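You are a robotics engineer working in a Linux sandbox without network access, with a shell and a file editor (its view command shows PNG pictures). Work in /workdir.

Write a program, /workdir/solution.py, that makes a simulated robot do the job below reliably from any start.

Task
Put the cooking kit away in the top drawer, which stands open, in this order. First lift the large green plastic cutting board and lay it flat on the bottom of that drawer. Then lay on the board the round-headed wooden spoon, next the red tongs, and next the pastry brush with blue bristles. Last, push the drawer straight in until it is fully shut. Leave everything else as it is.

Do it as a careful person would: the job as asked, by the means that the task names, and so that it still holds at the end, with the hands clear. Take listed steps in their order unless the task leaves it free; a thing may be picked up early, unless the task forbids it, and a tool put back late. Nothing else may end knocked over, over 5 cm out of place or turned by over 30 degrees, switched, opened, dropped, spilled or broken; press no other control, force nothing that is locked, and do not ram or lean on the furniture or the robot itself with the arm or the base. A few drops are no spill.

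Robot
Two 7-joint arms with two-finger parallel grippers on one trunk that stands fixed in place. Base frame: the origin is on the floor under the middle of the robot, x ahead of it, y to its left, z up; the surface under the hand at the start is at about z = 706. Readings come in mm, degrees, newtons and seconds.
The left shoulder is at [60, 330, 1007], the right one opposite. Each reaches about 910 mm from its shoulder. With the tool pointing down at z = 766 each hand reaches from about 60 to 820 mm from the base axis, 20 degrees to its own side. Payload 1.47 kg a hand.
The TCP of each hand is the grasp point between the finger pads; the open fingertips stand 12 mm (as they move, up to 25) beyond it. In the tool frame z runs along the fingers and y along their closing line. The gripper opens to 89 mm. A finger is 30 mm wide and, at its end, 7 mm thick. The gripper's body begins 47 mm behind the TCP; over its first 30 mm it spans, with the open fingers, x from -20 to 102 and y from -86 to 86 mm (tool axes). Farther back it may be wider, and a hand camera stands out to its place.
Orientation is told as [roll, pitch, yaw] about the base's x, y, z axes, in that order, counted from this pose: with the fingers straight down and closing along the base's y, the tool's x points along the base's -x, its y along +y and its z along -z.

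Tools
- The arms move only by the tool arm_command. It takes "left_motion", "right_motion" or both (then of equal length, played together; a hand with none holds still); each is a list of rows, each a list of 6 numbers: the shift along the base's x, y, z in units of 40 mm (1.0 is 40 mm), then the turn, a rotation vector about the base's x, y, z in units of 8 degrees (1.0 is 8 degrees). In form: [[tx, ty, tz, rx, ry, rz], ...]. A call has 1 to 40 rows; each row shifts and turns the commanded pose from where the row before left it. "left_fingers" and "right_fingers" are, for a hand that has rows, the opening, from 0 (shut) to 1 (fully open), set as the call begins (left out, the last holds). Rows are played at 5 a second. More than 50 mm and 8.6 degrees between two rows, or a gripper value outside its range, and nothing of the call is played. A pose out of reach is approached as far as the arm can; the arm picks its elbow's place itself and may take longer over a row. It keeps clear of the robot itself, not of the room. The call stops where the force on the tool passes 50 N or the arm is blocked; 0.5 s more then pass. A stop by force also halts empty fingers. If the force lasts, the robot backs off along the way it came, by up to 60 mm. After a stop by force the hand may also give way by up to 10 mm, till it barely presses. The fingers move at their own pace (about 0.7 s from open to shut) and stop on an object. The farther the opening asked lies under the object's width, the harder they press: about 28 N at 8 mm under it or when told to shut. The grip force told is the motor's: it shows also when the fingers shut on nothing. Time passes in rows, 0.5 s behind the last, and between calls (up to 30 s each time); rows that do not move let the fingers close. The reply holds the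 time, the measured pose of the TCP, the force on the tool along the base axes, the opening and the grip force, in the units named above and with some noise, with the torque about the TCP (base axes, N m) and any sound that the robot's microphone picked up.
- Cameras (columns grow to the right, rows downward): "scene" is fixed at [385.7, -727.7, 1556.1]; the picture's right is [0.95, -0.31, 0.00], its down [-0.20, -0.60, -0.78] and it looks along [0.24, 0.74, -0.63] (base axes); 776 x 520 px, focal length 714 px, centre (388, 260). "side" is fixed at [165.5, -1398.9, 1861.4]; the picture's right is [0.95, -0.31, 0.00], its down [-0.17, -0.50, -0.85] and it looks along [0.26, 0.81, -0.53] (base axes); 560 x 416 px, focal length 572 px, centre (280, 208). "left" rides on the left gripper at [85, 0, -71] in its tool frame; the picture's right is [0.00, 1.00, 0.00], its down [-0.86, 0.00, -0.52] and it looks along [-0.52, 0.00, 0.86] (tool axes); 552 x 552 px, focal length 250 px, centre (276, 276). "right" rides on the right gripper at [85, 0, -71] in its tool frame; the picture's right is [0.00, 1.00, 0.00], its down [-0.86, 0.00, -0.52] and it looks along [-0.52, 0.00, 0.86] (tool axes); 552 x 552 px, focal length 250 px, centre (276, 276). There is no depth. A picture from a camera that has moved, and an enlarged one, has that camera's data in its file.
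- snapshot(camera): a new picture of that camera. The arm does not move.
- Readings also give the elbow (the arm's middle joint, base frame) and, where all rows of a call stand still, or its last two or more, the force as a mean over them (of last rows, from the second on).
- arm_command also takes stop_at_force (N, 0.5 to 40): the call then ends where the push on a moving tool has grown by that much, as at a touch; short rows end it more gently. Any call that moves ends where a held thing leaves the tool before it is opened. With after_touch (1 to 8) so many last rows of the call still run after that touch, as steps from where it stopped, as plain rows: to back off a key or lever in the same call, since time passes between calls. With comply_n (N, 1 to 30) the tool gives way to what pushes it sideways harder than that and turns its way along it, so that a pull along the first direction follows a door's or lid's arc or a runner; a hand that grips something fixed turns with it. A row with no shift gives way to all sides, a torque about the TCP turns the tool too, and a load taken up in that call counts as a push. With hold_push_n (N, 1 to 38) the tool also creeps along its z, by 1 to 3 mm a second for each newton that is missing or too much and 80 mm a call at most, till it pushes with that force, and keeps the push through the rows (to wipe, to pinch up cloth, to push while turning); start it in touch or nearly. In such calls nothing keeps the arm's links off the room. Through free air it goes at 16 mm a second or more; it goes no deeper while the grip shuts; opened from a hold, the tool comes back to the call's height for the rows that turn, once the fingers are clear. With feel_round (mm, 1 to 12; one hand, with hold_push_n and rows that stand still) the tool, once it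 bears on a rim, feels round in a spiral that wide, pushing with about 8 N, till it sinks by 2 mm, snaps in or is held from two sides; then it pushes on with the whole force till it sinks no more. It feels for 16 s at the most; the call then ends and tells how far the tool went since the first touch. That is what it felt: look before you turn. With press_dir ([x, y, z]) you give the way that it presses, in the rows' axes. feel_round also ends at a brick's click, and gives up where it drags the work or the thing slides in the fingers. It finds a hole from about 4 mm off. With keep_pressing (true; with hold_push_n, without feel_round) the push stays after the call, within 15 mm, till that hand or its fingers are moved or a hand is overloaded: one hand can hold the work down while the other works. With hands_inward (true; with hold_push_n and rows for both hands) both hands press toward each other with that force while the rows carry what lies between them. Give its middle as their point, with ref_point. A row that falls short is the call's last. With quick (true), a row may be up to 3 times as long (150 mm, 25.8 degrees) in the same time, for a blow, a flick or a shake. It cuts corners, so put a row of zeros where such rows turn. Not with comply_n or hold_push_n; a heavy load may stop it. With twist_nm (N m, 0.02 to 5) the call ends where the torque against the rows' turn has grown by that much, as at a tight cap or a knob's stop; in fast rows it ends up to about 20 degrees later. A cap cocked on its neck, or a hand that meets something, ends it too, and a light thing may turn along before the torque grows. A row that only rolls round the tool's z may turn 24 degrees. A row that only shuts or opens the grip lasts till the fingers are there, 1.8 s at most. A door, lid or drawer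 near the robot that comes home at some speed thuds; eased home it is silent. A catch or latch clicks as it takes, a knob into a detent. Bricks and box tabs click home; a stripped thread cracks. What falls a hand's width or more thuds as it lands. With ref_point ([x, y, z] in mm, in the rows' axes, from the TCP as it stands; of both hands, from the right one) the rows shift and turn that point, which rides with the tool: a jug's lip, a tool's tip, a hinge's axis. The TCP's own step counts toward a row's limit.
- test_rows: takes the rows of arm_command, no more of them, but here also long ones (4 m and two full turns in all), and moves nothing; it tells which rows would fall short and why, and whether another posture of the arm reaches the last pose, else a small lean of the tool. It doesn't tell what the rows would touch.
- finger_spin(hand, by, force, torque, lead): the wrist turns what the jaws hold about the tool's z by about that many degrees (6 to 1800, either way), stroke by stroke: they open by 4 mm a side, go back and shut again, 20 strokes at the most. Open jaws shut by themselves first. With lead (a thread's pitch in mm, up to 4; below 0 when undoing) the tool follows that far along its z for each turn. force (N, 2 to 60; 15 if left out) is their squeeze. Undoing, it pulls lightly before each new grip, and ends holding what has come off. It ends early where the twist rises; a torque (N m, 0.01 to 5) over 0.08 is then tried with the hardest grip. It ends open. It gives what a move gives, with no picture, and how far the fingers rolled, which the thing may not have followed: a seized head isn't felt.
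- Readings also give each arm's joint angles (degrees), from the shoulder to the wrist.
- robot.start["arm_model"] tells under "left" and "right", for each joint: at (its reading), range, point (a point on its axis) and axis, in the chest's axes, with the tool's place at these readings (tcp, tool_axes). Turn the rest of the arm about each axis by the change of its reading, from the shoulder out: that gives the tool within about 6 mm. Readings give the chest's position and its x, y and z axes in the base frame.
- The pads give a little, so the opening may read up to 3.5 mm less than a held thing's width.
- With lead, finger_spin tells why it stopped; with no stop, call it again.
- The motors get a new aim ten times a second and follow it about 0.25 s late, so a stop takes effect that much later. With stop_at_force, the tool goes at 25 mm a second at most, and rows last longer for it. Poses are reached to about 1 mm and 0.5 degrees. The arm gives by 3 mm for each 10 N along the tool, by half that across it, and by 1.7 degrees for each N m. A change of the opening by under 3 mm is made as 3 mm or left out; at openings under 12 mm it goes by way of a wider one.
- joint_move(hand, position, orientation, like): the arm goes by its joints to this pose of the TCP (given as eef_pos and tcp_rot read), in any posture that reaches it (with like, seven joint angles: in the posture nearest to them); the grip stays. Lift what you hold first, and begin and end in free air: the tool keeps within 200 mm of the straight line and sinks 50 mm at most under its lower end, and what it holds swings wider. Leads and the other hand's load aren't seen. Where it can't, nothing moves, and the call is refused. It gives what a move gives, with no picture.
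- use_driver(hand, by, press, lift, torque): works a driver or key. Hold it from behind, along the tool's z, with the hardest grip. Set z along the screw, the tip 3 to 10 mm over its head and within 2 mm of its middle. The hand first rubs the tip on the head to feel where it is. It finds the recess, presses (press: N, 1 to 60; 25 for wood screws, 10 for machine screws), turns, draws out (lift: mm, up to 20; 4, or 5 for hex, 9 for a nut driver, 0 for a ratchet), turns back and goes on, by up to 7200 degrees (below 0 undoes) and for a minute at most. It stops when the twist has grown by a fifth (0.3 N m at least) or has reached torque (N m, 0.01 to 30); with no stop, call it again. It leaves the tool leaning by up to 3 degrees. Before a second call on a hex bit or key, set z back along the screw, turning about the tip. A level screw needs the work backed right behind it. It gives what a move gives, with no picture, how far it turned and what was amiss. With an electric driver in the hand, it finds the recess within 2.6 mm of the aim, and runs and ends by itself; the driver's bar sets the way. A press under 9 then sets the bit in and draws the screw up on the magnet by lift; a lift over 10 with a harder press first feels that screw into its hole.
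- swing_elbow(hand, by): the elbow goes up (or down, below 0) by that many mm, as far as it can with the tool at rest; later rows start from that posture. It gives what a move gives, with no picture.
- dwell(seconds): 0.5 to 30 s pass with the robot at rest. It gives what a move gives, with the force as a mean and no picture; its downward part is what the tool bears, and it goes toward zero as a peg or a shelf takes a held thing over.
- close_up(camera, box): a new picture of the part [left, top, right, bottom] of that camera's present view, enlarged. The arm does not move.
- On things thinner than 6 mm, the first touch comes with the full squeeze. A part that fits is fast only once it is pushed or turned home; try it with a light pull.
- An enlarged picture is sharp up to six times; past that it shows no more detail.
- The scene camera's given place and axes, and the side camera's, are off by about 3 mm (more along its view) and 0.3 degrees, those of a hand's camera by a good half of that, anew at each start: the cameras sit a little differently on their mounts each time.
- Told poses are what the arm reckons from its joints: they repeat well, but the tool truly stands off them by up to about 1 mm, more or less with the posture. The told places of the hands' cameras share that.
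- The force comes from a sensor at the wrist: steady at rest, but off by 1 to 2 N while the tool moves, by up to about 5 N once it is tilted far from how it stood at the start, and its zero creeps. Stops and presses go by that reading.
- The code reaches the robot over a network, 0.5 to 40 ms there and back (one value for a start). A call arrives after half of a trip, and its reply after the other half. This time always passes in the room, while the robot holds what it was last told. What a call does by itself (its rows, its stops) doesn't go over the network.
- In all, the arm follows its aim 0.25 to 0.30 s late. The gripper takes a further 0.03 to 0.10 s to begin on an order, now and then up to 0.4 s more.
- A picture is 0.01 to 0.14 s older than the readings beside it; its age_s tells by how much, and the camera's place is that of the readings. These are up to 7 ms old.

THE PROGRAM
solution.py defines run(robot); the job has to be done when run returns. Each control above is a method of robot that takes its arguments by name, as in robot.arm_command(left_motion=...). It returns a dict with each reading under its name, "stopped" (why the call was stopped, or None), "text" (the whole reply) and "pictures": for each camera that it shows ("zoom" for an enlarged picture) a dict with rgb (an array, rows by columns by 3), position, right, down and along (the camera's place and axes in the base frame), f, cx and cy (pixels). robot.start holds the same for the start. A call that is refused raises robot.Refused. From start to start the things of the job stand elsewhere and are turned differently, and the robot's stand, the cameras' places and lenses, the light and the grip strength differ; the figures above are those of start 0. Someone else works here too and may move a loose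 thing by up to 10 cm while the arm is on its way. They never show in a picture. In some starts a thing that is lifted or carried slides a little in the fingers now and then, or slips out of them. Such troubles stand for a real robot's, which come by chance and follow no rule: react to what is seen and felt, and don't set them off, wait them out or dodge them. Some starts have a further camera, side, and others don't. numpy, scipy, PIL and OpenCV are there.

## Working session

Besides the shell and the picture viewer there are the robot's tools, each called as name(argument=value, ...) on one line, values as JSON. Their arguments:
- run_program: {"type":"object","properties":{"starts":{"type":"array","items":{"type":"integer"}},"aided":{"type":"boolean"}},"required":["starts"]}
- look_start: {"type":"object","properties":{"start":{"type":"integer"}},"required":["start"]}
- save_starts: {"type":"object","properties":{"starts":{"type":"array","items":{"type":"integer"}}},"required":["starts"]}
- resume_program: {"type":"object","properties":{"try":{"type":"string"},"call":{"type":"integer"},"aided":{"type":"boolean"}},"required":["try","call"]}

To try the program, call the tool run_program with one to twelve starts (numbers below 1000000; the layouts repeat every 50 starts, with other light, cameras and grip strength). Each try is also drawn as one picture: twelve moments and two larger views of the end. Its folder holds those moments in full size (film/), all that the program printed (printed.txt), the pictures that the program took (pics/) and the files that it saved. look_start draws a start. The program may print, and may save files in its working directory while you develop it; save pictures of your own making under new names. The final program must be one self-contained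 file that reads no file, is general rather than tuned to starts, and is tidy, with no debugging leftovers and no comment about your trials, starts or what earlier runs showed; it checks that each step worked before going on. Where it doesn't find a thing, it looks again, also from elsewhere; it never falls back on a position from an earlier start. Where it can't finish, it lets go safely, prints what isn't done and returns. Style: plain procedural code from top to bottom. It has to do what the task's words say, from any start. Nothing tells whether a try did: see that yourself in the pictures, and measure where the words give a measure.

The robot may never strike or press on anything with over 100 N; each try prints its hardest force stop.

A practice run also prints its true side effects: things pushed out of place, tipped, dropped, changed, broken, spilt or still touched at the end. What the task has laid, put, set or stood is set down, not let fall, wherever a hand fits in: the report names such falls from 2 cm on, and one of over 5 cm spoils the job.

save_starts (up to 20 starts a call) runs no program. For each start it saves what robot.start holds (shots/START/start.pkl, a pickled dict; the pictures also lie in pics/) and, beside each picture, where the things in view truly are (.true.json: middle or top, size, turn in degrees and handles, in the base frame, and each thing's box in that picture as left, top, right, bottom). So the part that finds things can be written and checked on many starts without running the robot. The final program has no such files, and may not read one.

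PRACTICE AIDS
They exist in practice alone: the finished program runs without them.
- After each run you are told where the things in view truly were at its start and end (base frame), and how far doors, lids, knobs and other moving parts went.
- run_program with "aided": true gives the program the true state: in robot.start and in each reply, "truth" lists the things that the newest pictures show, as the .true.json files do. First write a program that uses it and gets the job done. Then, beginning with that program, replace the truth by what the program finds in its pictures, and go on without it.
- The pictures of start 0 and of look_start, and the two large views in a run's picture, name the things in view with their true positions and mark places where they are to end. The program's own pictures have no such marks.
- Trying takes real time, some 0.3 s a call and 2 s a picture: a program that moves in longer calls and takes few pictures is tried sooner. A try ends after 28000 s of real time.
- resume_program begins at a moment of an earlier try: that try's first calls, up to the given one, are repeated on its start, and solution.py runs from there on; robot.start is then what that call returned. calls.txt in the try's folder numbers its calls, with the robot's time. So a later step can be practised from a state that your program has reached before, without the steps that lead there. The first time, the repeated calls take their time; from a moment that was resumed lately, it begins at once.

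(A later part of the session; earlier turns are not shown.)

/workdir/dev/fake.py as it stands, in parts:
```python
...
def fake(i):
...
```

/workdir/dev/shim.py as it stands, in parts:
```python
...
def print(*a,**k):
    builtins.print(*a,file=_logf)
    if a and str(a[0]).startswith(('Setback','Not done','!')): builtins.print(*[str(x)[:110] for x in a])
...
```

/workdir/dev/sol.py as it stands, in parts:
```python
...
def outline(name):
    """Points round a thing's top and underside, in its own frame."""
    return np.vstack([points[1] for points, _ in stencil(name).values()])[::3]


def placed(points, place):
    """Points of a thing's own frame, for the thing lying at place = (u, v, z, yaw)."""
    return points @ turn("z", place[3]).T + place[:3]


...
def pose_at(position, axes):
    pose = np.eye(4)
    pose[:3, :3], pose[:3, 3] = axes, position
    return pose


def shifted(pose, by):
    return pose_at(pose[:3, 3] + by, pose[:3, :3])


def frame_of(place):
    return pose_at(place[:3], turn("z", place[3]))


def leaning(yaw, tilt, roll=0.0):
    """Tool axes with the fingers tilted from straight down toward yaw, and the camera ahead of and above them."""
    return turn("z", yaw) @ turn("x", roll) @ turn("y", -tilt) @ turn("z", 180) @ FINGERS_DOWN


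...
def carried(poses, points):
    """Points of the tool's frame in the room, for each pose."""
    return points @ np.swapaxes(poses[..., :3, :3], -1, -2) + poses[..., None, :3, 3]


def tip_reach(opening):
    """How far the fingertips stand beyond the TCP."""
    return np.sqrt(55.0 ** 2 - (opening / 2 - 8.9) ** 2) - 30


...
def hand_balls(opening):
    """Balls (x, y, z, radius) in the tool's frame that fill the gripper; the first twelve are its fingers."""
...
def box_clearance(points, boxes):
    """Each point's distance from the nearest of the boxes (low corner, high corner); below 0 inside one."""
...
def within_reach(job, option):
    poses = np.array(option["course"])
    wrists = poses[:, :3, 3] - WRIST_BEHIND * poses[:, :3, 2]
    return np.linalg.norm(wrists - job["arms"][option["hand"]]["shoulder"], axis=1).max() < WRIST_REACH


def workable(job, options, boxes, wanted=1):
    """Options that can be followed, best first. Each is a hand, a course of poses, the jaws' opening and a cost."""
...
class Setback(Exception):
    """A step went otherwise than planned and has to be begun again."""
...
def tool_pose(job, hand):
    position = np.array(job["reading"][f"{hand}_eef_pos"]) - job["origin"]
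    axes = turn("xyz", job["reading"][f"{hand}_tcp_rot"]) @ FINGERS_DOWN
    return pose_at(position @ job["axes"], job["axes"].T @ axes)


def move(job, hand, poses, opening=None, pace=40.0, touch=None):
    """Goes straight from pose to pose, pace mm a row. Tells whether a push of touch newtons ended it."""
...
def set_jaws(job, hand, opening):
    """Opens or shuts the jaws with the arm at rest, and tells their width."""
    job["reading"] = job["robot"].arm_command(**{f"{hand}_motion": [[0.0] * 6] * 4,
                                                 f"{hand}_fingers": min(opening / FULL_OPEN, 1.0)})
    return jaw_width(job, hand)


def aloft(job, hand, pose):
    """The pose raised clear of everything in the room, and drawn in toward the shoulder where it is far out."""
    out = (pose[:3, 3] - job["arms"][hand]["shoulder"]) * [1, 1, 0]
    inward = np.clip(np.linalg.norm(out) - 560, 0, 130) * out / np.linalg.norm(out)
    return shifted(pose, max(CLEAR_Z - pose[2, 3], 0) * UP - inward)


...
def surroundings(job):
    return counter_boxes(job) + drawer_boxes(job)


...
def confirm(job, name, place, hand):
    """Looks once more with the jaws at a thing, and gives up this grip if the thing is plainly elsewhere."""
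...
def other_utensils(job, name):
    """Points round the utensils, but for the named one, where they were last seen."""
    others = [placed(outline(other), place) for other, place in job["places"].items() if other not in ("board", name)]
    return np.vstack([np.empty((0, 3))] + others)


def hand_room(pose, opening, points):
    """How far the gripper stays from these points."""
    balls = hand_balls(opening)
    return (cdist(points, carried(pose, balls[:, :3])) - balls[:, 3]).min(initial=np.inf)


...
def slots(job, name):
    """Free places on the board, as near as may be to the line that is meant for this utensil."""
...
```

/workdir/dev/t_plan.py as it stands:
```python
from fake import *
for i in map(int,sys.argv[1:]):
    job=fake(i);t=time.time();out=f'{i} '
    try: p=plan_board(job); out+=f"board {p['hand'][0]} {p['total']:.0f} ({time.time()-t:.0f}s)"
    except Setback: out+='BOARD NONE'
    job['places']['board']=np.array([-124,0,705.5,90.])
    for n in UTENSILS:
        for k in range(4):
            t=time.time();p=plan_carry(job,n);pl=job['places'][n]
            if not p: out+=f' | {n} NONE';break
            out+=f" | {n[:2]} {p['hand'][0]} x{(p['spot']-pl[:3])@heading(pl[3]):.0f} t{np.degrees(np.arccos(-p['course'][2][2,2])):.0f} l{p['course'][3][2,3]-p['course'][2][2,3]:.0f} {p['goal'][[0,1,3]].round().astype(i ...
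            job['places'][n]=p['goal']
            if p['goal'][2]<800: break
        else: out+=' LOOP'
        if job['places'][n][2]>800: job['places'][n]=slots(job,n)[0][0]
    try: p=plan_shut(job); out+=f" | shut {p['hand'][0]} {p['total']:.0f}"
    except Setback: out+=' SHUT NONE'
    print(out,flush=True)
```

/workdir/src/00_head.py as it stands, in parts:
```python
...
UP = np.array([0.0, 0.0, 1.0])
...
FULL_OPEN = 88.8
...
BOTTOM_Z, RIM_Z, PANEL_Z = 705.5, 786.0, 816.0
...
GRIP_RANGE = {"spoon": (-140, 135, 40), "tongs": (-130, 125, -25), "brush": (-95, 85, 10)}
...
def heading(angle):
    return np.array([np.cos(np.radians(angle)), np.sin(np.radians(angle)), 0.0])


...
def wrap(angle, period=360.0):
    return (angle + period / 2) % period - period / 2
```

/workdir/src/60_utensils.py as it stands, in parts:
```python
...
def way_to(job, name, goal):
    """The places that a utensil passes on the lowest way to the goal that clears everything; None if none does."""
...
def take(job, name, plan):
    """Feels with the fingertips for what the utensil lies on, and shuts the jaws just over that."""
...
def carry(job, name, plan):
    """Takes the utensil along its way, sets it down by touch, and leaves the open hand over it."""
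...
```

```bash
cd /workdir && cat > dev/ed.py <<'EOF'
def sub(f,a,b):
    f='/workdir/src/'+f if '/' not in f else f
    s=open(f).read(); assert s.count(a)==1,(f,a,s.count(a)); open(f,'w').write(s.replace(a,b))
def between(f,a,b,new):
    f='/workdir/src/'+f if '/' not in f else f
    s=open(f).read(); i=s.index(a); j=s.index(b,i) if b else len(s); open(f,'w').write(s[:i]+new+s[j:])
EOF
cd dev && python3 - <<'EOF'
from ed import *
between('60_utensils.py','def jaw_opening','def best_goals','''@functools.cache
def width_at(name, x):
    """A utensil's width between the fingers, taken at this point of its length."""
    points = outline(name)
    return round(2 * np.abs(points[np.abs(points[:, 0] - x) < 22, 1]).max()) + 4


def tip_depth(axes, opening):
    """How far the fingertips' lowest corner lies under the TCP."""
    return np.abs(axes[2]) @ [15, opening / 2 + 7, tip_reach(opening)]


def grip_options(job, name, hands):
    """Ways to take a utensil from above: the hand leans along it, and the fingertips just clear what it lies on."""
    place, (first, last, best) = job["places"][name], GRIP_RANGE[name]
    others, options = other_utensils(job, name), []
    for end, tilt, roll in itertools.product((0, 180), (0, 15, 30, 40, 50, 60), (0, -8, 8, -16, 16)):
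        axes, downward = leaning(place[3] + end, tilt, roll), leaning(place[3] + end, 0, roll)[:, 2]
        for x in range(first, last + 1, 15):
            width, spot = width_at(name, x), placed(np.array([x, 0, outline(name)[:, 2].mean()]), place)
            opening, position = min(width + 16, FULL_OPEN), spot - axes @ [-15 if tilt else 0, 0, tip_reach(width)]
            height = position[2] - place[2] - max(tip_depth(axes, opening), tip_depth(axes, width)) - 1.5
            grip = pose_at(position - height * downward / downward[2], axes)
            hover = shifted(grip, 75 * UP - tilt / 3 * heading(place[3] + end))
            cost = abs(x - best) / 4 + abs(tilt - 15) / 5 + 3 * abs(roll) + 6 * max(7 - hand_room(grip, opening, others), 0)
            cost += 20 * sum(np.linalg.norm(spot - missed) < 20 for missed in job["missed"])
            options += [{"hand": hand, "course": [aloft(job, hand, hover), hover, grip], "opening": opening,
                         "cost": cost, "spot": spot, "width": width} for hand in hands]
    return options


''')
between('60_utensils.py','def way_to','def plan_carry','''def way_to(start, goal, lift, length_ahead):
    """The places that a utensil passes: it keeps low, and sinks into the drawer once it is past the counter's edge."""
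    goal = np.array([*goal[:3], start[3] + wrap(goal[3] - start[3])])
    lifted, above = (np.array([u, v, max(start[2], goal[2]) + lift, yaw]) for u, v, _, yaw in (start, goal))
    shares = np.linspace(0, 1, 4)[:, None]
    if goal[2] < RIM_Z < start[2]:
        gate = np.array([min(-25 - length_ahead, -80), np.clip(start[1], -130, 130), *lifted[2:]])
        return [lifted, *(gate + (goal + [0, 0, 42, 0] - gate) * shares ** [2, 1, 0.6, 1]), goal]
    return [lifted, *(lifted + (above - lifted) * (1 + 3 * shares) / 4), goal]


def is_clear(job, name, way):
    """Whether the utensil, once lifted, stays off the furniture and the other utensils on this way."""
    legs = [np.linspace(start, end, 12) for start, end in zip(way, way[1:-1])]
    points, others = np.array([placed(outline(name), place) for place in np.vstack(legs)]), other_utensils(job, name)
    room = np.minimum(box_clearance(points, surroundings(job)).min(axis=1),
                      [cdist(at, others).min(initial=np.inf) - 8 for at in points])
    return room.min() > min(room[0] - 2, 6)


def carry_options(job, name, grips, goals):
    """Each grip's course, carried on along each clear way to a goal."""
    start, others, options = job["places"][name], other_utensils(job, name), []
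    for (goal, goal_cost), lift in itertools.product(goals, (15, 42, 80)):
        way = way_to(start, goal, lift, placed(outline(name), start)[:, 0].max() - start[0])
        frames = np.array([frame_of(place) for place in way]) @ np.linalg.inv(frame_of(start))
        for grip in grips if is_clear(job, name, way) else ():
            laden = list(frames @ grip["course"][2])
            cost = grip["total"] + goal_cost + lift / 4 + 6 * max(7 - hand_room(laden[-1], grip["opening"], others), 0)
            options.append(dict(grip, course=grip["course"] + laden + [shifted(laden[-1], 90 * UP)], cost=cost, goal=goal))
    return options


''')
between('60_utensils.py','def take(','def carry(','''def take(job, name, plan):
    """Feels with the fingertips for what the utensil lies on, and shuts the jaws just over that."""
    hand, (_, hover, grip, *_) = plan["hand"], plan["course"]
    job["missed"].append(plan["spot"])
    move(job, hand, [hover, shifted(grip, 35 * UP)], opening=plan["opening"], pace=15)
    if not move(job, hand, [shifted(grip, 4 * UP)], pace=6, touch=5):
        move(job, hand, [shifted(grip, -22 * UP)], pace=2, touch=4)
    pose = tool_pose(job, hand)
    if pose[2, 3] - tip_depth(grip[:3, :3], plan["opening"]) > job["places"][name][2] + 4:
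        raise Setback(f"the fingers met something above the {name}")
    growth = tip_depth(grip[:3, :3], plan["width"]) - tip_depth(grip[:3, :3], plan["opening"])
    move(job, hand, [shifted(grip, ((pose - grip)[2, 3] + growth + 0.7) * UP)], pace=2)
    confirm(job, name, job["places"][name], hand)
    if set_jaws(job, hand, 0) < 5:
        raise Setback(f"the fingers missed the {name}")
    job["missed"].clear()


''')
EOF
cd .. && ./mk && cd dev && (OMP_NUM_THREADS=1 python3 t_plan.py 1 13 16 19 28 12 14 > /tmp/a & OMP_NUM_THREADS=1 python3 t_plan.py 0 30 35 38 26 20 4 > /tmp/b; wait; sort -n /tmp/a /tmp/b)
```

```text
1244 solution.py
0 board r 23 (1s) | sp r x40 t30 l15 [-72   0 -90] c23 (2s) | to r x-25 t15 l15 [-150    0   90] c5 (2s) | br r x10 t15 l15 [-222    0  -90] c4 (2s) | shut l 0
1 board l 23 (1s) | sp r x40 t40 l15 [-72   0 -90] c26 (1s) | to r x-25 t30 l15 [-150    0  -90] c7 (2s) | br r x10 t30 l15 [-222    0   90] c9 (1s) | shut r 0
4 board l 56 (1s) | sp l x40 t60 l15 [-72   0  90] c33 (1s) | to l x-25 t30 l15 [-150    0   90] c7 (2s) | br r x10 t30 l15 [-222    0  -90] c9 (1s) | shut r 9
12 board l 23 (1s) | sp r x55 t41 l15 [-72   0  90] c55 (2s) | to r x-25 t15 l15 [-150    0   90] c5 (2s) | br r x10 t30 l15 [-222    0   90] c12 (1s) | shut l 9
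13 board l 23 (1s) | sp r x55 t41 l42 [-72   0  90] c70 (2s) | to r x-25 t30 l15 [-150    0   90] c8 (2s) | br r x10 t15 l15 [-222    0   90] c4 (1s) | shut l 9
14 board r 23 (1s) | sp r x40 t41 l15 [-72   0 -90] c42 (2s) | to r x-25 t30 l15 [-150    0   90] c11 (2s) | br r x-5 t15 l15 [-222    0  -90] c8 (1s) | shut l 0
16 board l 23 (1s) | spoon NONE | to r x65 t40 l15 [-150    0  -90] c39 (2s) | br r x-5 t15 l15 [-222    0  -90] c9 (2s) | shut r 0
19 board l 23 (1s) | sp r x-140 t31 l15 [-84   0  90] c110 (3s) | to r x-25 t30 l15 [-150    0  -90] c9 (2s) | br r x-5 t15 l15 [-222    0  -90] c8 (2s) | shut l 0
20 board r 23 (1s) | sp r x40 t30 l42 [-72   0  90] c29 (2s) | to r x35 t40 l15 [-150    0  -90] c44 (2s) | br r x10 t30 l15 [-222    0  -90] c7 (2s) | shut r 0
26 board r 23 (1s) | sp r x10 t40 l15 [-72   0  90] c40 (2s) | to r x-25 t30 l15 [-150    0  -90] c10 (2s) | br r x10 t30 l15 [-222    0   90] c7 (2s) | shut r 0
28 board r 23 (1s) | sp r x-140 t30 l15 [-72   0  90] c73 (2s) | to r x-115 t40 l15 [-150   25   90] c44 (2s) | br r x10 t15 l15 [-222    0   90] c4 (2s) | shut l 0
30 board r 23 (1s) | sp r x40 t30 l15 [-72   0  90] c22 (2s) | to r x-115 t50 l15 [ 100 -120   27] c0 (2s) | to r x-25 t15 l15 [-150    0   90] c4 (2s) | br r x10 t15 l15 [-222    0   90] c4 (1s) | shut r 0
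35 board r 23 (1s) | sp r x40 t40 l15 [-72   0 -90] c31 (2s) | tongs NONE | br r x10 t15 l15 [-222    0  -90] c4 (2s) | shut l 0
38 board r 23 (1s) | spoon NONE | to r x-25 t30 l15 [-150    0   90] c9 (1s) | br r x10 t15 l15 [-222    0   90] c4 (1s) | shut r 0
```

```bash
cd /workdir/dev && cat > t.py <<'EOF'
from fake import *
job=fake(35);job['places']['board']=np.array([-124,0,705.5,90.]);job['places']['spoon']=slots(job,'spoon')[0][0]
n='tongs';pl=job['places'][n];print(pl,job['pile'])
O=[o for o in grip_options(job,n,['right']) if within_reach(job,o)]
G=workable(job,O,surroundings(job),wanted=24);print(len(O),len(G))
def d(o): a=o['course'][2]; return f"x{(o['spot']-pl[:3])@heading(pl[3]):.0f} t{np.degrees(np.arccos(-a[2,2])):.0f} r{np.degrees(np.arcsin(a[2,1])):.0f} op{o['opening']}"
for g in G: print(d(g),g['total'])
for o in O[::9]:
    b=hand_balls(o['opening']);r=box_clearance(carried(o['course'][2],b[:,:3]),surroundings(job))-b[:,3]
    print(d(o),r.argmin(),round(r.min(),1),carried(o['course'][2],b[:,:3])[r.argmin()])
EOF
OMP_NUM_THREADS=1 python3 t.py
```

```text
[262.6 -31.3 850.  173. ] [200. 109.]
134 0
x95 t30 r-0 op83 8 -28.3 [166.7  28.3 894.4]
x80 t34 r-16 op80 0 -11.8 [187.6  17.8 884.6]
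x125 t40 r-0 op87 8 -30.2 [129.6  34.9 892.8]
x80 t41 r-8 op80 8 -19.4 [173.8  20.9 903.6]
x50 t43 r-16 op70 8 -5.8 [202.8   5.8 910.5]
x65 t50 r-0 op78 10 -24.5 [170.3  37.4 900.5]
x95 t50 r8 op83 8 -33.7 [153.1  33.7 887.9]
x95 t50 r-8 op83 8 -21.8 [152.   25.5 901.2]
x-10 t52 r-16 op61 10 -4.0 [243.2   6.1 919.6]
x125 t52 r-16 op87 0 -21.0 [139.1  27.  886.3]
x110 t60 r-0 op86 8 -34.2 [131.4  34.2 885.1]
x95 t60 r8 op83 10 -34.1 [132.9  48.8 890.9]
x65 t60 r-8 op78 8 -20.7 [175.9  20.7 895.9]
x65 t61 r16 op78 10 -38.1 [163.4  46.9 886.9]
x20 t61 r-16 op70 10 -8.9 [205.7  16.4 916.1]
```

run_program(starts=[2,5,7,8], aided=true)

```text
start 2: the program ran to its end; ended at 196 s after 112 calls; force stops 0; side effects: none; picture: runs/021_start2/film.png
truly, at the start (base frame, mm): plastic board middle [870.0, 110.0, 917.0], turned -90.0 degrees; top linen unit drawer inside top [513.0, 1.0, 706.0], turned -90.0 degrees; wooden spoon middle [890.0, -137.0, 858.0], turned -177.0 degrees; tongs middle [793.0, -58.0, 865.0], turned -179.0 degrees; pastry brush middle [749.0, -259.0, 857.0], turned 165.0 degrees; top linen unit drawer middle [445.0, 1.0, 725.0], slid to 450.0 (shut 0.0, open 495.0)
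truly, at the end (base frame, mm): plastic board middle [541.0, 8.0, 711.0], turned -90.0 degrees; top linen unit drawer inside top [513.0, 1.0, 706.0], turned -90.0 degrees; wooden spoon middle [596.0, 11.0, 724.0], turned 91.0 degrees; tongs middle [499.0, 25.0, 731.0], turned 90.0 degrees; pastry brush middle [749.0, -259.0, 857.0], turned 165.0 degrees; top linen unit drawer middle [446.0, 1.0, 725.0], slid to 449.9 (shut 0.0, open 495.0); pot holder middle [869.0, 109.0, 907.0], turned -90.0 degrees; folded tea towel middle [870.0, 110.0, 876.0], turned -90.0 degrees; trivet middle [870.0, 110.0, 859.0], turned -90.0 degrees; folded tea towel middle [870.0, 110.0, 893.0], turned -90.0 degrees
truly, parts that move: top linen unit drawer slides from 0 (shut) to 495 (open) mm: 450 at the start, 449.9 to 450 on the way, 449.9 at the end; soap dispenser pump slides from 0 (shut) to 13 (open) mm: -0 at the start, -0 to -0 on the way, -0 at the end; second linen unit drawer slides from 0 (shut) to 495 (open) mm: 0 at the start, 0 to 0 on the way, 0 at the end; third linen unit drawer slides from 0 (shut) to 495 (open) mm: 0 at the start, 0 to 0 on the way, 0 at the end
Setback: the spoon has moved.
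Setback: the right hand fell short of its aim.
Setback: the right hand fell short of its aim.
Setback: the right hand fell short of its aim.
Setback: the right hand fell short of its aim.
Setback: the right hand fell short of its aim.
Setback: the right hand fell short of its aim.
Setback: the right hand fell short of its aim.
Setback: the right hand fell short of its aim.
Setback: the right hand fell short of its aim.
Setback: the right hand fell short of its aim.
Setback: the right hand fell short of its aim.
Setback: the right hand fell short of its aim.
Not done: lay the brush on the board; see that all lies in its place; shut the drawer.

start 5: the program ran to its end; ended at 268 s after 134 calls; force stops 0; side effects: none; picture: runs/021_start5/film.png
truly, at the start (base frame, mm): plastic board middle [870.0, 160.0, 917.0], turned -90.0 degrees; top linen unit drawer inside top [513.0, 51.0, 706.0], turned -90.0 degrees; wooden spoon middle [847.0, -25.0, 858.0], turned -176.0 degrees; tongs middle [825.0, -126.0, 865.0], turned 0.0 degrees; pastry brush middle [790.0, -200.0, 857.0], turned 0.0 degrees; top linen unit drawer middle [445.0, 51.0, 725.0], slid to 450.0 (shut 0.0, open 495.0)
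truly, at the end (base frame, mm): plastic board middle [994.0, 51.0, 711.0], turned -90.0 degrees; wooden spoon middle [1043.0, 48.0, 724.0], turned -90.0 degrees; tongs middle [949.0, 61.0, 731.0], turned 89.0 degrees; pastry brush middle [894.0, 45.0, 722.0], turned 91.0 degrees; top linen unit drawer middle [895.0, 51.0, 725.0], slid to 0.0 (shut 0.0, open 495.0)
truly, parts that move: top linen unit drawer slides from 0 (shut) to 495 (open) mm: 450 at the start, -0 to 450 on the way, 0 at the end; second linen unit drawer slides from 0 (shut) to 495 (open) mm: 0 at the start, 0 to 0 on the way, 0 at the end
Setback: the fingers met something above the tongs.

start 7: the program ran to its end; ended at 250 s after 123 calls; force stops 0; side effects: none; picture: runs/021_start7/film.png
truly, at the start (base frame, mm): plastic board middle [870.0, -40.0, 917.0], turned -90.0 degrees; top linen unit drawer inside top [513.0, -149.0, 706.0], turned -90.0 degrees; wooden spoon middle [849.0, -230.0, 858.0], turned -8.0 degrees; tongs middle [815.0, -333.0, 865.0], turned -175.0 degrees; pastry brush middle [790.0, -400.0, 857.0], turned 0.0 degrees; top linen unit drawer middle [445.0, -149.0, 725.0], slid to 450.0 (shut 0.0, open 495.0)
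truly, at the end (base frame, mm): plastic board middle [996.0, -144.0, 711.0], turned -90.0 degrees; wooden spoon middle [1046.0, -147.0, 724.0], turned -90.0 degrees; tongs middle [985.0, -159.0, 731.0], turned -88.0 degrees; pastry brush middle [897.0, -149.0, 722.0], turned 90.0 degrees; top linen unit drawer middle [895.0, -149.0, 725.0], slid to -0.0 (shut 0.0, open 495.0)
truly, parts that move: top linen unit drawer slides from 0 (shut) to 495 (open) mm: 450 at the start, -0 to 450 on the way, -0 at the end; soap dispenser pump slides from 0 (shut) to 13 (open) mm: -0 at the start, -0 to -0 on the way, -0 at the end; second linen unit drawer slides from 0 (shut) to 495 (open) mm: 0 at the start, 0 to 0 on the way, 0 at the end; third linen unit drawer slides from 0 (shut) to 495 (open) mm: 0 at the start, 0 to 0 on the way, 0 at the end

start 8: the program ran to its end; ended at 248 s after 124 calls; force stops 0; side effects: pot holder tipped; pot holder was pushed out of place; picture: runs/021_start8/film.png
truly, at the start (base frame, mm): plastic board middle [870.0, 60.0, 917.0], turned -90.0 degrees; top linen unit drawer inside top [513.0, -49.0, 706.0], turned -90.0 degrees; wooden spoon middle [873.0, -133.0, 858.0], turned 7.0 degrees; tongs middle [825.0, -225.0, 865.0], turned 0.0 degrees; pastry brush middle [775.0, -325.0, 856.0], turned -155.0 degrees; top linen unit drawer middle [445.0, -49.0, 725.0], slid to 450.0 (shut 0.0, open 495.0)
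truly, at the end (base frame, mm): plastic board middle [1002.0, -50.0, 719.0], turned -91.0 degrees; wooden spoon middle [1054.0, -51.0, 729.0], turned 89.0 degrees; tongs middle [962.0, -38.0, 741.0], turned 88.0 degrees; pastry brush middle [904.0, -42.0, 735.0], turned -92.0 degrees; top linen unit drawer middle [895.0, -49.0, 725.0], slid to 0.0 (shut 0.0, open 495.0)
truly, parts that move: top linen unit drawer slides from 0 (shut) to 495 (open) mm: 450 at the start, -0 to 450 on the way, 0 at the end; soap dispenser pump slides from 0 (shut) to 13 (open) mm: -0 at the start, -0 to -0 on the way, -0 at the end; second linen unit drawer slides from 0 (shut) to 495 (open) mm: 0 at the start, 0 to 0 on the way, 0 at the end
```

```bash
cd /workdir && cut -c1-210 runs/021_start8/log.txt | head -48; echo; cut -c1-210 runs/021_start2/log.txt | sed -n 36,140p
```

```text
  [1] 3s joi l [ 329.5  389.7 1236.7] t35 y-10 F [ 0.  -0.1  0.3] w 88.8 0.1 q [ -9 -56  -8 127   8  78 -25] like [-10 -56  -8 126   8  78 -25]  
  [2] 6s joi r [ 329.8 -389.7 1237.5] t35 y10 F [ 0.9 -0.3 -0.4] w 88.8 0.1 q [ -9 -56  -8 126   8  78 -25] like [-10 -56  -8 126   8  78 -25]  
ROOM err [-0.2  2.6] 0.04 -438.0
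Done: find the drawer.
      see board [203.9 107.  912.   89.7] 0.93 err [-0.8  3.6] -0.3 true [200.3 106.2 917. ] tilt 1 z [907.0, 926.0] @7
      see spoon [205.4 -86.3 850.    7.5] 0.93 err [2.3 0.3] 0.5 true [203.1 -86.8 858. ] tilt 0 z [850.0, 866.0] @7
      see tongs [ 148.1 -192.8  850.    -0.3] 0.9 err [ 3.1 -0. ] -0.2 true [ 155.1 -178.8  865. ] tilt 0 z [850.0, 880.0] @7
      see brush [ 103.6 -284.4  850.  -153.9] 0.97 err [3.7 4.5] 1.1 true [ 105.  -278.7  856. ] tilt 1 z [849.0, 864.0] @7
  [8] 17s joi l [ 112.5  119.1 1061.3] t30 y-19 F [-0.2  0.1  0.1] w 88.8 0.2 q [20 40  0 56  0 54  0] like [20 40  0 56  0 54  0]  
      see board [199.  109.2 912.   90.1] 0.83 err [-3.  -1.3] 0.1 true [200.3 106.2 917. ] tilt 1 z [907.0, 926.0] @10
      see spoon [  64.7 -297.9  850.  -153.9] 0.45 err [-163.1 -192.8] -160.9 true [203.1 -86.8 858. ] tilt 0 z [850.0, 866.0] @10
      see tongs [ 142.4 -191.4  850.     0. ] 0.8 err [-2.7  1.3] 0.1 true [ 155.1 -178.8  865. ] tilt 0 z [850.0, 880.0] @10
      see brush [ 103.1 -278.5  850.  -155.3] 0.86 err [ 1.7 -1. ] -0.2 true [ 105.  -278.7  856. ] tilt 1 z [849.0, 864.0] @10
  [11] 24s joi l [-338.8  436.4 1237.2] t35 y-10 F [-0.  -0.2 -0.2] w 88.8 0.0 q [ -9 -56  -8 126   8  78 -24] like [-10 -56  -8 126   8  78 -25]  
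  [12] 27s joi r [-148.8   35.6 1059.2] t60 y1 F [ 1.6 -0.9 -0.9] w 88.8 0.0 q [ 45  -6  -1 127 -79  38  12] like [ 47  -6  -3 127 -80  38  12]  
  [13] 29s arm r [  9.6 109.4 920.5] t86 y1 F [ 2.3 -1.6 -0.7] w 30.3 0.2 q [  45   39   -3   98 -126   56   58]   
  [14] 32s arm r [ 71.3 109.  915.7] t86 y0 F [ 2.1 -1.3 -0.4] w 30.3 0.1 q [  40   48   -3   84 -126   50   54]   
  [15] 33s arm r [ 71.1 109.4 916.1] t89 y1 F [ 3.8 -2.  -0.4] w 11.1 27.4 q [  42   49   -4   84 -128   53   56]   
  [16] 35s arm r [ 70.7 109.6 916.3] t89 y1 F [ 3.2 -2.  -0.2] w 11.1 27.6 q [  42   49   -4   84 -128   53   56]   
  [17] 37s arm r [ 35.8 108.5 917.4] t89 y1 F [ 2.6 -1.6 -0.6] w 11.1 27.3 q [  44   44   -4   93 -128   57   59]   
  [18] 39s arm r [ 35.8 108.8 914.1] t86 y1 F [ 2.  -1.5 -0.3] w 30.0 0.0 q [  43   43   -3   92 -126   53   57]   
  [19] 41s arm r [ 76.2 108.6 914.5] t86 y0 F [ 2.4 -1.3 -0.8] w 30.0 0.0 q [  40   49   -3   82 -125   49   54]   
  [20] 42s arm r [ 75.3 109.1 912.9] t89 y1 F [ 3.9 -2.2 -6.5] w 15.2 27.8 q [  41   50   -4   83 -128   52   56]   
  [21] 44s arm r [ 75.2 109.1 914.4] t89 y1 F [ 3.  -2.2 -6.6] w 15.2 27.5 q [  41   50   -4   83 -128   52   56]   
      see board [166.7 107.7 912.   89.7] 0.94 err [-1.5  3.5] -0.3 true [163.3 106.2 917. ] tilt 1 z [910.0, 925.0] @24
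  [25] 46s arm r [ 70.2 109.1 953.3] t88 y1 F [  2.4  -1.3 -10.4] w 15.2 27.7 q [  41   44   -4   85 -126   49   53]   
  [26] 53s arm r [-236.    -0.5  894.3] t51 y0 F [  1.4  -0.7 -10.4] w 11.1 27.6 q [ 50  -4  -4 145 -92  35  36]   
  [27] 56s arm r [-237.7    0.3  846.8] t52 y1 F [ 0.9 -0.6 -7.6] w 10.7 28.1 q [  50    4   -2  144 -102   36   49]  stopped in row 12 (right hand): the force on the tool changed by as much as was asked; the c
  [28] 57s arm r [-233.6    0.4  849.4] t51 y1 F [ 0.1 -0.3 -5. ] w 22.6 1.9 q [  50    4   -3  144 -101   35   48]   
  [29] 59s arm r [-239.8    0.7  876.5] t51 y1 F [ 0.5 -1.2 -4.6] w 59.2 1.6 q [ 50  -2  -2 146 -96  35  41]   
  [30] 62s arm r [-255.1   -1.   759.1] t50 y1 F [ 0.8 -1.  -5.4] w 59.2 1.3 q [  50   18    0  142 -113   40   66]   
  [31] 65s arm r [-240.8    0.4  748.1] t28 y2 F [-3.  -1.6  4.4] w 59.6 1.9 q [ 40  20  -3 136 -85  15  29]   
  [32] 68s arm r [-252.3   -0.9 1057.6] t28 y1 F [ 0.6 -0.5 -0.2] w 58.5 0.1 q [ 46 -19   1 129 -25  53 -31]   
  [33] 70s joi r [-176.3  -15.  1060.5] t30 y32 F [ 0.5 -0.6 -0.6] w 58.5 0.1 q [ 31 -15   0 128   0  36   0] like [ 32 -15   0 129   0  36   0]  
  [34] 72s arm r [-176.4  -15.  1060.5] t30 y32 F [ 0.3 -0.3 -0.4] w 88.4 0.1 q [ 31 -15   0 128   0  36   0]   
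      see board [-120.2   -1.5  705.5   89.1] 0.93 err [-2.1  1.6] 0.1 true [-121.8   -3.6  719. ] tilt 3 z [705.0, 732.0] @36
      see spoon [207.3 -86.8 850.    7.3] 1.0 err [ 4.1 -0.5] 0.3 true [203.1 -86.8 858. ] tilt 0 z [850.0, 866.0] @36
      see tongs [ 151.3 -194.4  850.     0.6] 0.76 err [ 6.2 -1.6] 0.6 true [ 155.1 -178.8  865. ] tilt 0 z [850.0, 880.0] @36
      see brush [251.8 -85.9 850.    6.2] 0.28 err [-214.4 -112.9] 161.3 true [ 105.  -278.7  856. ] tilt 1 z [849.0, 864.0] @36
Done: lay the board in the drawer.
      see board [-122.9    0.2  705.5   88.9] 0.65 err [-3.8 -1.1] -0.1 true [-121.8   -3.6  719. ] tilt 3 z [705.0, 732.0] @38
      see spoon [205.5 -86.5 850.    7.3] 0.98 err [ 2.4 -0. ] 0.4 true [203.1 -86.8 858. ] tilt 0 z [850.0, 866.0] @38
      see tongs [ 147.9 -192.7  850.    -0.3] 0.9 err [2.8 0. ] -0.3 true [ 155.1 -178.8  865. ] tilt 0 z [850.0, 880.0] @38
      see brush [ 103.5 -284.2  850.  -153.9] 0.97 err [3.7 4.3] 1.2 true [ 105.  -278.7  856. ] tilt 1 z [849.0, 864.0] @38
   plan spoon 1.8 ('right', 40, 50, '[-70.9  -0.8 716.5  88.9]', 32)
  [39] 81s joi r [  93.2 -115.6 1060.3] t50 y8 F [ 1.2 -0.9 -0.7] w 88.4 0.2 q [ 59  31 -52  96  45  17 -23] like [ 61  32 -54  96  48  18 -25]  
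  [40] 82s arm r [218.8 -84.4 952.8] t50 y7 F [ 1.  -1.  -0.7] w 88.4 0.1 q [ 35  63 -39  55  48  23 -15]   
      see board [-122.1   -0.1  705.5   89.1] 0.58 err [-3.5 -0.4] 0.1 true [-121.8   -3.6  719. ] tilt 3 z [705.0, 732.0] @42

      see spoon [ 225.4 -145.6  850.  -174.7] 0.7 err [-2.1 -2.5] 2.4 true [ 223.4 -148.1  858. ] tilt 0 z [850.0, 866.0] @35
      see tongs [ 141.6  -55.7  850.  -179.6] 0.61 err [-5.3  0.9] -0.5 true [126.5 -69.  865. ] tilt 0 z [850.0, 880.0] @35
      see brush [  81.6 -269.6  850.   167.4] 0.72 err [ 0.7 -0.2] 2.5 true [  82.3 -269.9  857. ] tilt 4 z [850.0, 863.0] @35
Done: lay the board in the drawer.
      see board [-126.9    5.7  705.5   90.4] 0.85 err [-8.3 -1.6] 0.5 true [-125.4   -2.7  711. ] tilt 0 z [705.0, 716.0] @37
      see spoon [ 221.6 -142.5  850.  -177.2] 0.96 err [ 1.5 -5.8] -0.2 true [ 223.4 -148.1  858. ] tilt 0 z [850.0, 866.0] @37
      see tongs [ 134.8  -47.2  850.  -179. ] 0.69 err [ 1.4 -7.7] 0.1 true [126.5 -69.  865. ] tilt 0 z [850.0, 880.0] @37
      see brush [  78.4 -268.1  850.   165.8] 0.89 err [ 4.2 -0.8] 0.9 true [  82.3 -269.9  857. ] tilt 4 z [850.0, 863.0] @37
   plan spoon 1.7 ('right', 40, 30, '[-74.9   6.  716.5 -89.6]', 23)
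  [38] 77s joi l [-334.7  378.8 1236.3] t35 y-10 F [-0.2 -1.  -0.2] w 88.8 0.0 q [ -9 -56  -8 127   8  78 -25] like [-10 -56  -8 126   8  78 -25]  
  [39] 80s joi r [  46.3 -176.2 1060.1] t30 y3 F [-0.2 -0.6 -0.1] w 88.8 0.0 q [  6  17  11  91 -14  43  21] like [  5  18  13  91 -15  43  22]  
  [40] 82s arm r [ 171.6 -145.6  954.9] t30 y3 F [ 0.1 -0.9 -0.5] w 88.8 0.0 q [ 11  53   8  51 -17  48  20]   
      see board [-127.4    4.7  705.5   90.1] 0.54 err [-7.4 -2. ] 0.2 true [-125.4   -2.7  711. ] tilt 0 z [705.0, 716.0] @42
      see spoon [ 222.1 -147.   850.  -176.9] 0.97 err [ 1.3 -1.2] 0.2 true [ 223.4 -148.1  858. ] tilt 0 z [850.0, 866.0] @42
      see tongs [ 134.8  -55.1  850.  -178.7] 0.31 err [1.5 0.3] 0.3 true [126.5 -69.  865. ] tilt 0 z [850.0, 880.0] @42
      see brush [  84.7 -267.4  850.   166. ] 0.48 err [-1.7 -3.1] 1.1 true [  82.3 -269.9  857. ] tilt 4 z [850.0, 863.0] @42
   plan spoon 0.6 ('right', 40, 30, '[-75.4   4.8 716.5 -89.9]', 25)
  [43] 87s arm r [ 182.4 -149.4  916.9] t30 y3 F [-0.  -0.5  0. ] w 27.6 0.0 q [ 11  58   8  49 -17  45  20]   
  [44] 89s arm r [ 183.  -149.2  883.7] t30 y4 F [-0.2 -0.4 -0.1] w 27.6 0.2 q [ 11  59   7  52 -17  40  21]   
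  [45] 91s arm r [ 183.2 -149.3  878.9] t30 y3 F [-0.2 -0.7  0.6] w 27.6 0.2 q [ 11  59   7  52 -17  40  21]  stopped in row 7 (right hand): the force on the tool changed by as much as was asked; the commanded 
  [46] 92s arm r [ 181.8 -149.2  879.9] t30 y4 F [-0.3 -0.5 -0.1] w 27.6 0.1 q [ 11  59   7  53 -17  39  21]   
      see spoon [ 129.2 -158.7  850.  -175.3] 0.79 err [ 4.2 -0.7] -0.3 true [ 133.4 -159.   858. ] tilt 0 z [850.0, 866.0] @49
Setback: the spoon has moved.
  [50] 94s arm r [ 152.1 -151.   931.2] t30 y3 F [-0.5 -0.5 -0.7] w 27.6 0.1 q [ 11  47   7  66 -18  39  22]   
  [51] 97s arm r [  26.9 -181.5 1060. ] t30 y4 F [-0.4 -0.5 -0.1] w 27.6 0.0 q [  7  13  10  97 -13  41  20]   
      see board [-126.8    4.3  705.5  -89.5] 0.69 err [-7.  -1.5] 0.6 true [-125.4   -2.7  711. ] tilt 0 z [705.0, 716.0] @53
      see spoon [ 133.7 -155.5  850.  -174.2] 0.81 err [-0.5 -3.5] 0.8 true [ 133.4 -159.   858. ] tilt 0 z [850.0, 866.0] @53
      see tongs [ 131.4  -47.1  850.  -179.1] 0.74 err [ 4.8 -7.8] -0.1 true [126.5 -69.  865. ] tilt 0 z [850.0, 880.0] @53
      see brush [  78.5 -267.9  850.   165.5] 0.88 err [ 4.2 -1. ] 0.6 true [  82.3 -269.9  857. ] tilt 4 z [850.0, 863.0] @53
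   plan spoon 1.6 ('right', 40, 15, '[-74.8   4.8 716.5  90.5]', 15)
  [54] 102s joi r [ -29.  -190.9 1059.8] t15 y6 F [-0.5 -0.2 -0.2] w 27.6 0.0 q [ 5 11 12 92 -6 62 12] like [ 6 11 10 92 -5 62 12]  
  [55] 105s arm r [  97.  -159.3  955.4] t15 y6 F [-0.1 -0.5 -0.4] w 88.8 0.1 q [ 10  44  10  61 -10  61  14]   
      see board [-123.8    1.7  705.5   91.3] 0.44 err [-4.4  1.5] 1.4 true [-125.4   -2.7  711. ] tilt 0 z [705.0, 716.0] @57
      see spoon [ 130.9 -158.4  850.  -174.8] 0.96 err [ 2.4 -0.9] 0.2 true [ 133.4 -159.   858. ] tilt 0 z [850.0, 866.0] @57
      see tongs [ 135.3  -54.3  850.  -179.1] 0.43 err [ 1.  -0.6] 0.0 true [126.5 -69.  865. ] tilt 0 z [850.0, 880.0] @57
      see brush [  81.9 -267.3  850.   164.9] 0.72 err [ 1.  -2.5] -0.0 true [  82.3 -269.9  857. ] tilt 4 z [850.0, 863.0] @57
   plan spoon 0.7 ('right', 40, 15, '[-71.8   2.9 716.5  91.3]', 17)
  [58] 111s arm r [  99.1 -161.2  913.3] t15 y6 F [-0.6 -0.6 -0.4] w 27.6 0.2 q [  9  45   9  65 -11  56  14]   
  [59] 112s arm r [  99.5 -161.4  883.2] t15 y5 F [-0.4 -0.3 -0.2] w 27.6 0.0 q [ 10  47   8  68 -11  52  15]   
  [60] 114s arm r [  99.3 -161.5  878. ] t15 y5 F [-0.5 -0.5  0.5] w 27.6 0.2 q [ 10  47   8  68 -11  51  15]  stopped in row 6 (right hand): the force on the tool changed by as much as was asked; the commanded
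  [61] 115s arm r [  99.3 -161.1  878.7] t15 y5 F [-0.2 -0.3  0.2] w 27.6 0.0 q [ 10  47   9  68 -11  51  15]   
      see spoon [ 132.1 -158.3  850.  -175.6] 0.8 err [ 1.3 -0.8] -0.5 true [ 133.4 -159.   858. ] tilt 0 z [850.0, 866.0] @64
  [65] 118s arm r [  99.3 -161.   878.6] t15 y5 F [-0.3 -0.5  0. ] w 11.2 27.7 q [ 10  47   9  68 -11  51  15]   
  [66] 119s arm r [  99.  -161.5  894.9] t15 y5 F [-0.3 -0.6 -0.8] w 11.2 28.0 q [ 10  46   8  67 -11  53  15]   
  [67] 127s arm r [-74.1  36.5 759.7] t15 y-89 F [-0.4 -0.9 -0.7] w 11.2 28.3 q [ 36  60   5  60 -17  71 135]   
  [68] 129s arm r [-71.8  34.7 745.1] t15 y-89 F [-0.1 -0.7  0. ] w 11.2 27.7 q [ 36  61   5  59 -17  70 135]  stopped in row 6 (right hand): the force on the tool changed by as much as was asked; the commanded
  [69] 130s arm r [-71.8  34.7 745.1] t15 y-89 F [-0.1 -0.9 -0.4] w 27.9 0.1 q [ 36  61   5  59 -17  70 135]   
  [70] 131s arm r [-73.2  34.9 780.7] t15 y-89 F [-0.4 -0.5 -0.5] w 27.9 0.1 q [ 36  58   5  59 -17  73 135]   
  [71] 132s arm r [-72.4  35.4 836. ] t15 y-88 F [-0.1 -0.6 -0.3] w 27.9 0.0 q [ 37  54   5  57 -16  79 133]   
  [72] 134s arm r [-72.3  35.5 836.1] t15 y-88 F [-0.1 -0.6 -0.2] w 88.8 0.1 q [ 37  54   5  57 -16  79 133]   
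      see board [-128.8    4.8  705.5   90.3] 0.76 err [-7.4 -3.4] 0.4 true [-125.4   -2.7  711. ] tilt 0 z [705.0, 716.0] @74
      see spoon [-72.5   4.2 716.5  91.2] 0.99 err [4.  2.1] 0.3 true [-70.4   0.3 724. ] tilt 0 z [716.0, 732.0] @74
      see tongs [ 133.2  -47.8  850.  -178.4] 0.62 err [ 3.  -7.1] 0.7 true [126.5 -69.  865. ] tilt 0 z [850.0, 880.0] @74
      see brush [  79.3 -261.7  850.   164.3] 0.64 err [ 5.  -7.2] -0.6 true [  82.3 -269.9  857. ] tilt 4 z [850.0, 863.0] @74
Done: lay the spoon on the board.
  [75] 139s arm r [-73.   50.2 893.5] t15 y-88 F [-0.7 -0.3 -0.3] w 88.8 0.0 q [ 39  57   4  43 -15  90 131]   
  [76] 141s arm r [-155.1   -8.8 1059.9] t15 y-88 F [-0.4 -0.6 -0.2] w 88.8 0.0 q [ 48  27  -9  66  -8  97 127]   
      see board [-126.4    5.9  705.5   90.2] 0.8 err [-8.6 -1. ] 0.3 true [-125.4   -2.7  711. ] tilt 0 z [705.0, 716.0] @78
      see spoon [-73.5   6.5 716.5  91. ] 0.99 err [6.3 3. ] 0.1 true [-70.4   0.3 724. ] tilt 0 z [716.0, 732.0] @78
      see tongs [ 131.5  -47.1  850.  -179.2] 0.7 err [ 4.7 -7.8] -0.1 true [126.5 -69.  865. ] tilt 0 z [850.0, 880.0] @78
      see brush [  78.4 -268.1  850.   165.9] 0.89 err [ 4.2 -0.8] 1.0 true [  82.3 -269.9  857. ] tilt 4 z [850.0, 863.0] @78
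   plan tongs 1.5 ('right', 20, 40, '[-152.4    5.8  716.5   90.2]', 22)
  [79] 148s joi r [ -23.9  -98.  1060. ] t40 y1 F [-0.  -0.7  0.3] w 88.8 0.2 q [ 33   6  -8 109 -30  31  46] like [ 35   6 -10 109 -30  31  46]  
  [80] 150s arm r [ 94.7 -46.8 954. ] t40 y1 F [-0.2 -0.6 -0.2] w 88.8 0.0 q [ 30  37  -7  82 -26  26  45]   
      see board [-125.2    5.9  705.5   90.8] 0.4 err [-8.5  0.1] 0.9 true [-125.4   -2.7  711. ] tilt 0 z [705.0, 716.0] @82
      see spoon [-74.6  10.3 716.5  91.3] 0.58 err [10.1  4.1] 0.4 true [-70.4   0.3 724. ] tilt 0 z [716.0, 732.0] @82
      see tongs [ 135.2  -53.2  850.  -179.1] 0.84 err [ 1.1 -1.7] 0.0 true [126.5 -69.  865. ] tilt 0 z [850.0, 880.0] @82
      see brush [  79.4 -266.   850.   166.6] 0.54 err [ 3.7 -3. ] 1.7 true [  82.3 -269.9  857. ] tilt 4 z [850.0, 863.0] @82
   plan tongs 0.6 ('right', 20, 40, '[-152.4    5.8  716.5   90.2]', 24)
  [83] 156s arm r [112.6 -54.4 912. ] t40 y1 F [-0.2 -0.5 -0.1] w 69.5 0.2 q [ 29  43  -8  79 -26  23  45]   
  [84] 158s arm r [113.  -53.6 882. ] t40 y0 F [-0.3 -0.8 -0.1] w 69.5 0.1 q [ 30  46 -10  80 -28  20  48]   
  [85] 160s arm r [113.  -53.1 873.7] t40 y1 F [-0.7 -0.9  1. ] w 69.5 0.3 q [ 30  47 -10  80 -28  18  48]  stopped in row 8 (right hand): the force on the tool changed by as much as was asked; the commanded po
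  [86] 161s arm r [112.4 -53.6 877.1] t40 y1 F [-0.2 -0.8 -0.5] w 69.5 0.2 q [ 30  46  -9  80 -27  19  48]   
      see tongs [ 134.8  -53.1  850.  -179.1] 0.75 err [ 1.5 -1.8] -0.0 true [126.5 -69.  865. ] tilt 0 z [850.0, 880.0] @89
  [90] 165s arm r [112.5 -53.9 878.9] t40 y1 F [ 0.4 -2.   2.7] w 12.0 27.5 q [ 30  46 -10  80 -28  19  48]   
  [91] 166s arm r [113.  -53.3 891.8] t40 y1 F [-0.5 -0.7 -1.4] w 12.0 28.3 q [ 29  45  -8  80 -27  20  46]   
  [92] 174s arm r [-152.6   28.   757.5] t40 y-90 F [-0.2 -0.3 -1.6] w 12.0 28.4 q [ 60  69 -22  51  -6  92 137]   
  [93] 176s arm r [-152.1   28.   745.2] t40 y-90 F [-0.  -1.  -0.1] w 12.0 27.8 q [ 60  70 -22  51  -6  91 137]  stopped in row 6 (right hand): the force on the tool changed by as much as was asked; the comman
  [94] 178s arm r [-152.2   28.   744.8] t40 y-90 F [-0.2 -0.6 -0.3] w 69.5 0.0 q [ 60  70 -22  51  -6  91 137]   
  [95] 180s arm r [-153.1   29.1  778.7] t40 y-90 F [-0.3 -0.7  0. ] w 69.5 0.1 q [ 60  67 -23  51  -6  94 136]   
  [96] 181s arm r [-152.3   28.7  834.5] t40 y-90 F [-0.2 -0.3  0.5] w 69.5 0.0 q [ 60  63 -24  49  -8  99 134]   
  [97] 182s arm r [-152.7   27.7  834. ] t40 y-90 F [-0.5 -0.6 -0.4] w 88.8 0.0 q [ 60  62 -24  50  -8  99 134]   
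      see board [-126.2    4.4  705.5   90.4] 0.59 err [-7.1 -0.9] 0.5 true [-125.4   -2.7  711. ] tilt 0 z [705.0, 716.0] @99
      see spoon [-73.    5.9 716.5  91. ] 0.95 err [5.6 2.6] 0.1 true [-70.4   0.3 724. ] tilt 0 z [716.0, 732.0] @99
      see tongs [-153.7    2.   716.5   90.1] 0.75 err [-2.3  0.3] 0.2 true [-167.3   14.4  731. ] tilt 0 z [716.0, 746.0] @99
      see brush [  79.2 -261.9  850.   164.5] 0.66 err [ 5.1 -7. ] -0.5 true [  82.3 -269.9  857. ] tilt 4 z [850.0, 863.0] @99
Done: lay the tongs on the board.
  [100] 186s arm r [-152.8   49.4  858.6] t40 y-89 F [-0.3 -0.9 -0.1] w 88.8 0.1 q [ 57  73 -23  25  -6 112 132]   
Setback: the right hand fell short of its aim.
  [101] 188s arm r [-153.7   49.1  860.8] t40 y-89 F [-0.1 -0.4 -0.1] w 88.8 0.0 q [ 58  72 -26  27  -4 111 132]   
Setback: the right hand fell short of its aim.
  [102] 188s arm r [-154.1   50.3  862.2] t40 y-89 F [-0.2 -0.8 -0.3] w 88.8 0.0 q [ 57  75 -26  22  -4 114 132]   
Setback: the right hand fell short of its aim.
  [103] 189s arm r [-155.1   51.   863.9] t40 y-89 F [-0.3 -0.7 -0.2] w 88.8 0.0 q [ 57  74 -26  22  -4 114 132]   
Setback: the right hand fell short of its aim.
  [104] 190s arm r [-156.1   52.6  865.8] t40 y-89 F [-0.3 -0.8 -0.5] w 88.8 0.1 q [ 57  74 -26  23  -4 114 132]   
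Setback: the right hand fell short of its aim.
  [105] 190s arm r [-156.2   52.6  867.1] t40 y-89 F [-0.2 -0.6 -0.4] w 88.8 0.1 q [ 57  74 -26  23  -4 114 132]   
Setback: the right hand fell short of its aim.
  [106] 191s arm r [-157.    53.3  869.4] t40 y-89 F [-0.4 -0.8 -0.6] w 88.8 0.0 q [ 57  74 -27  23  -4 114 132]   
Setback: the right hand fell short of its aim.
  [107] 192s arm r [-157.5   54.6  871.4] t40 y-88 F [-0.2 -0.5  0. ] w 88.8 0.1 q [ 58  73 -27  23  -4 114 132]   
Setback: the right hand fell short of its aim.
  [108] 193s arm r [-158.2   55.2  872.8] t40 y-88 F [-0.4 -0.4 -0.4] w 88.8 0.0 q [ 58  73 -27  23  -4 114 132]   
Setback: the right hand fell short of its aim.
```

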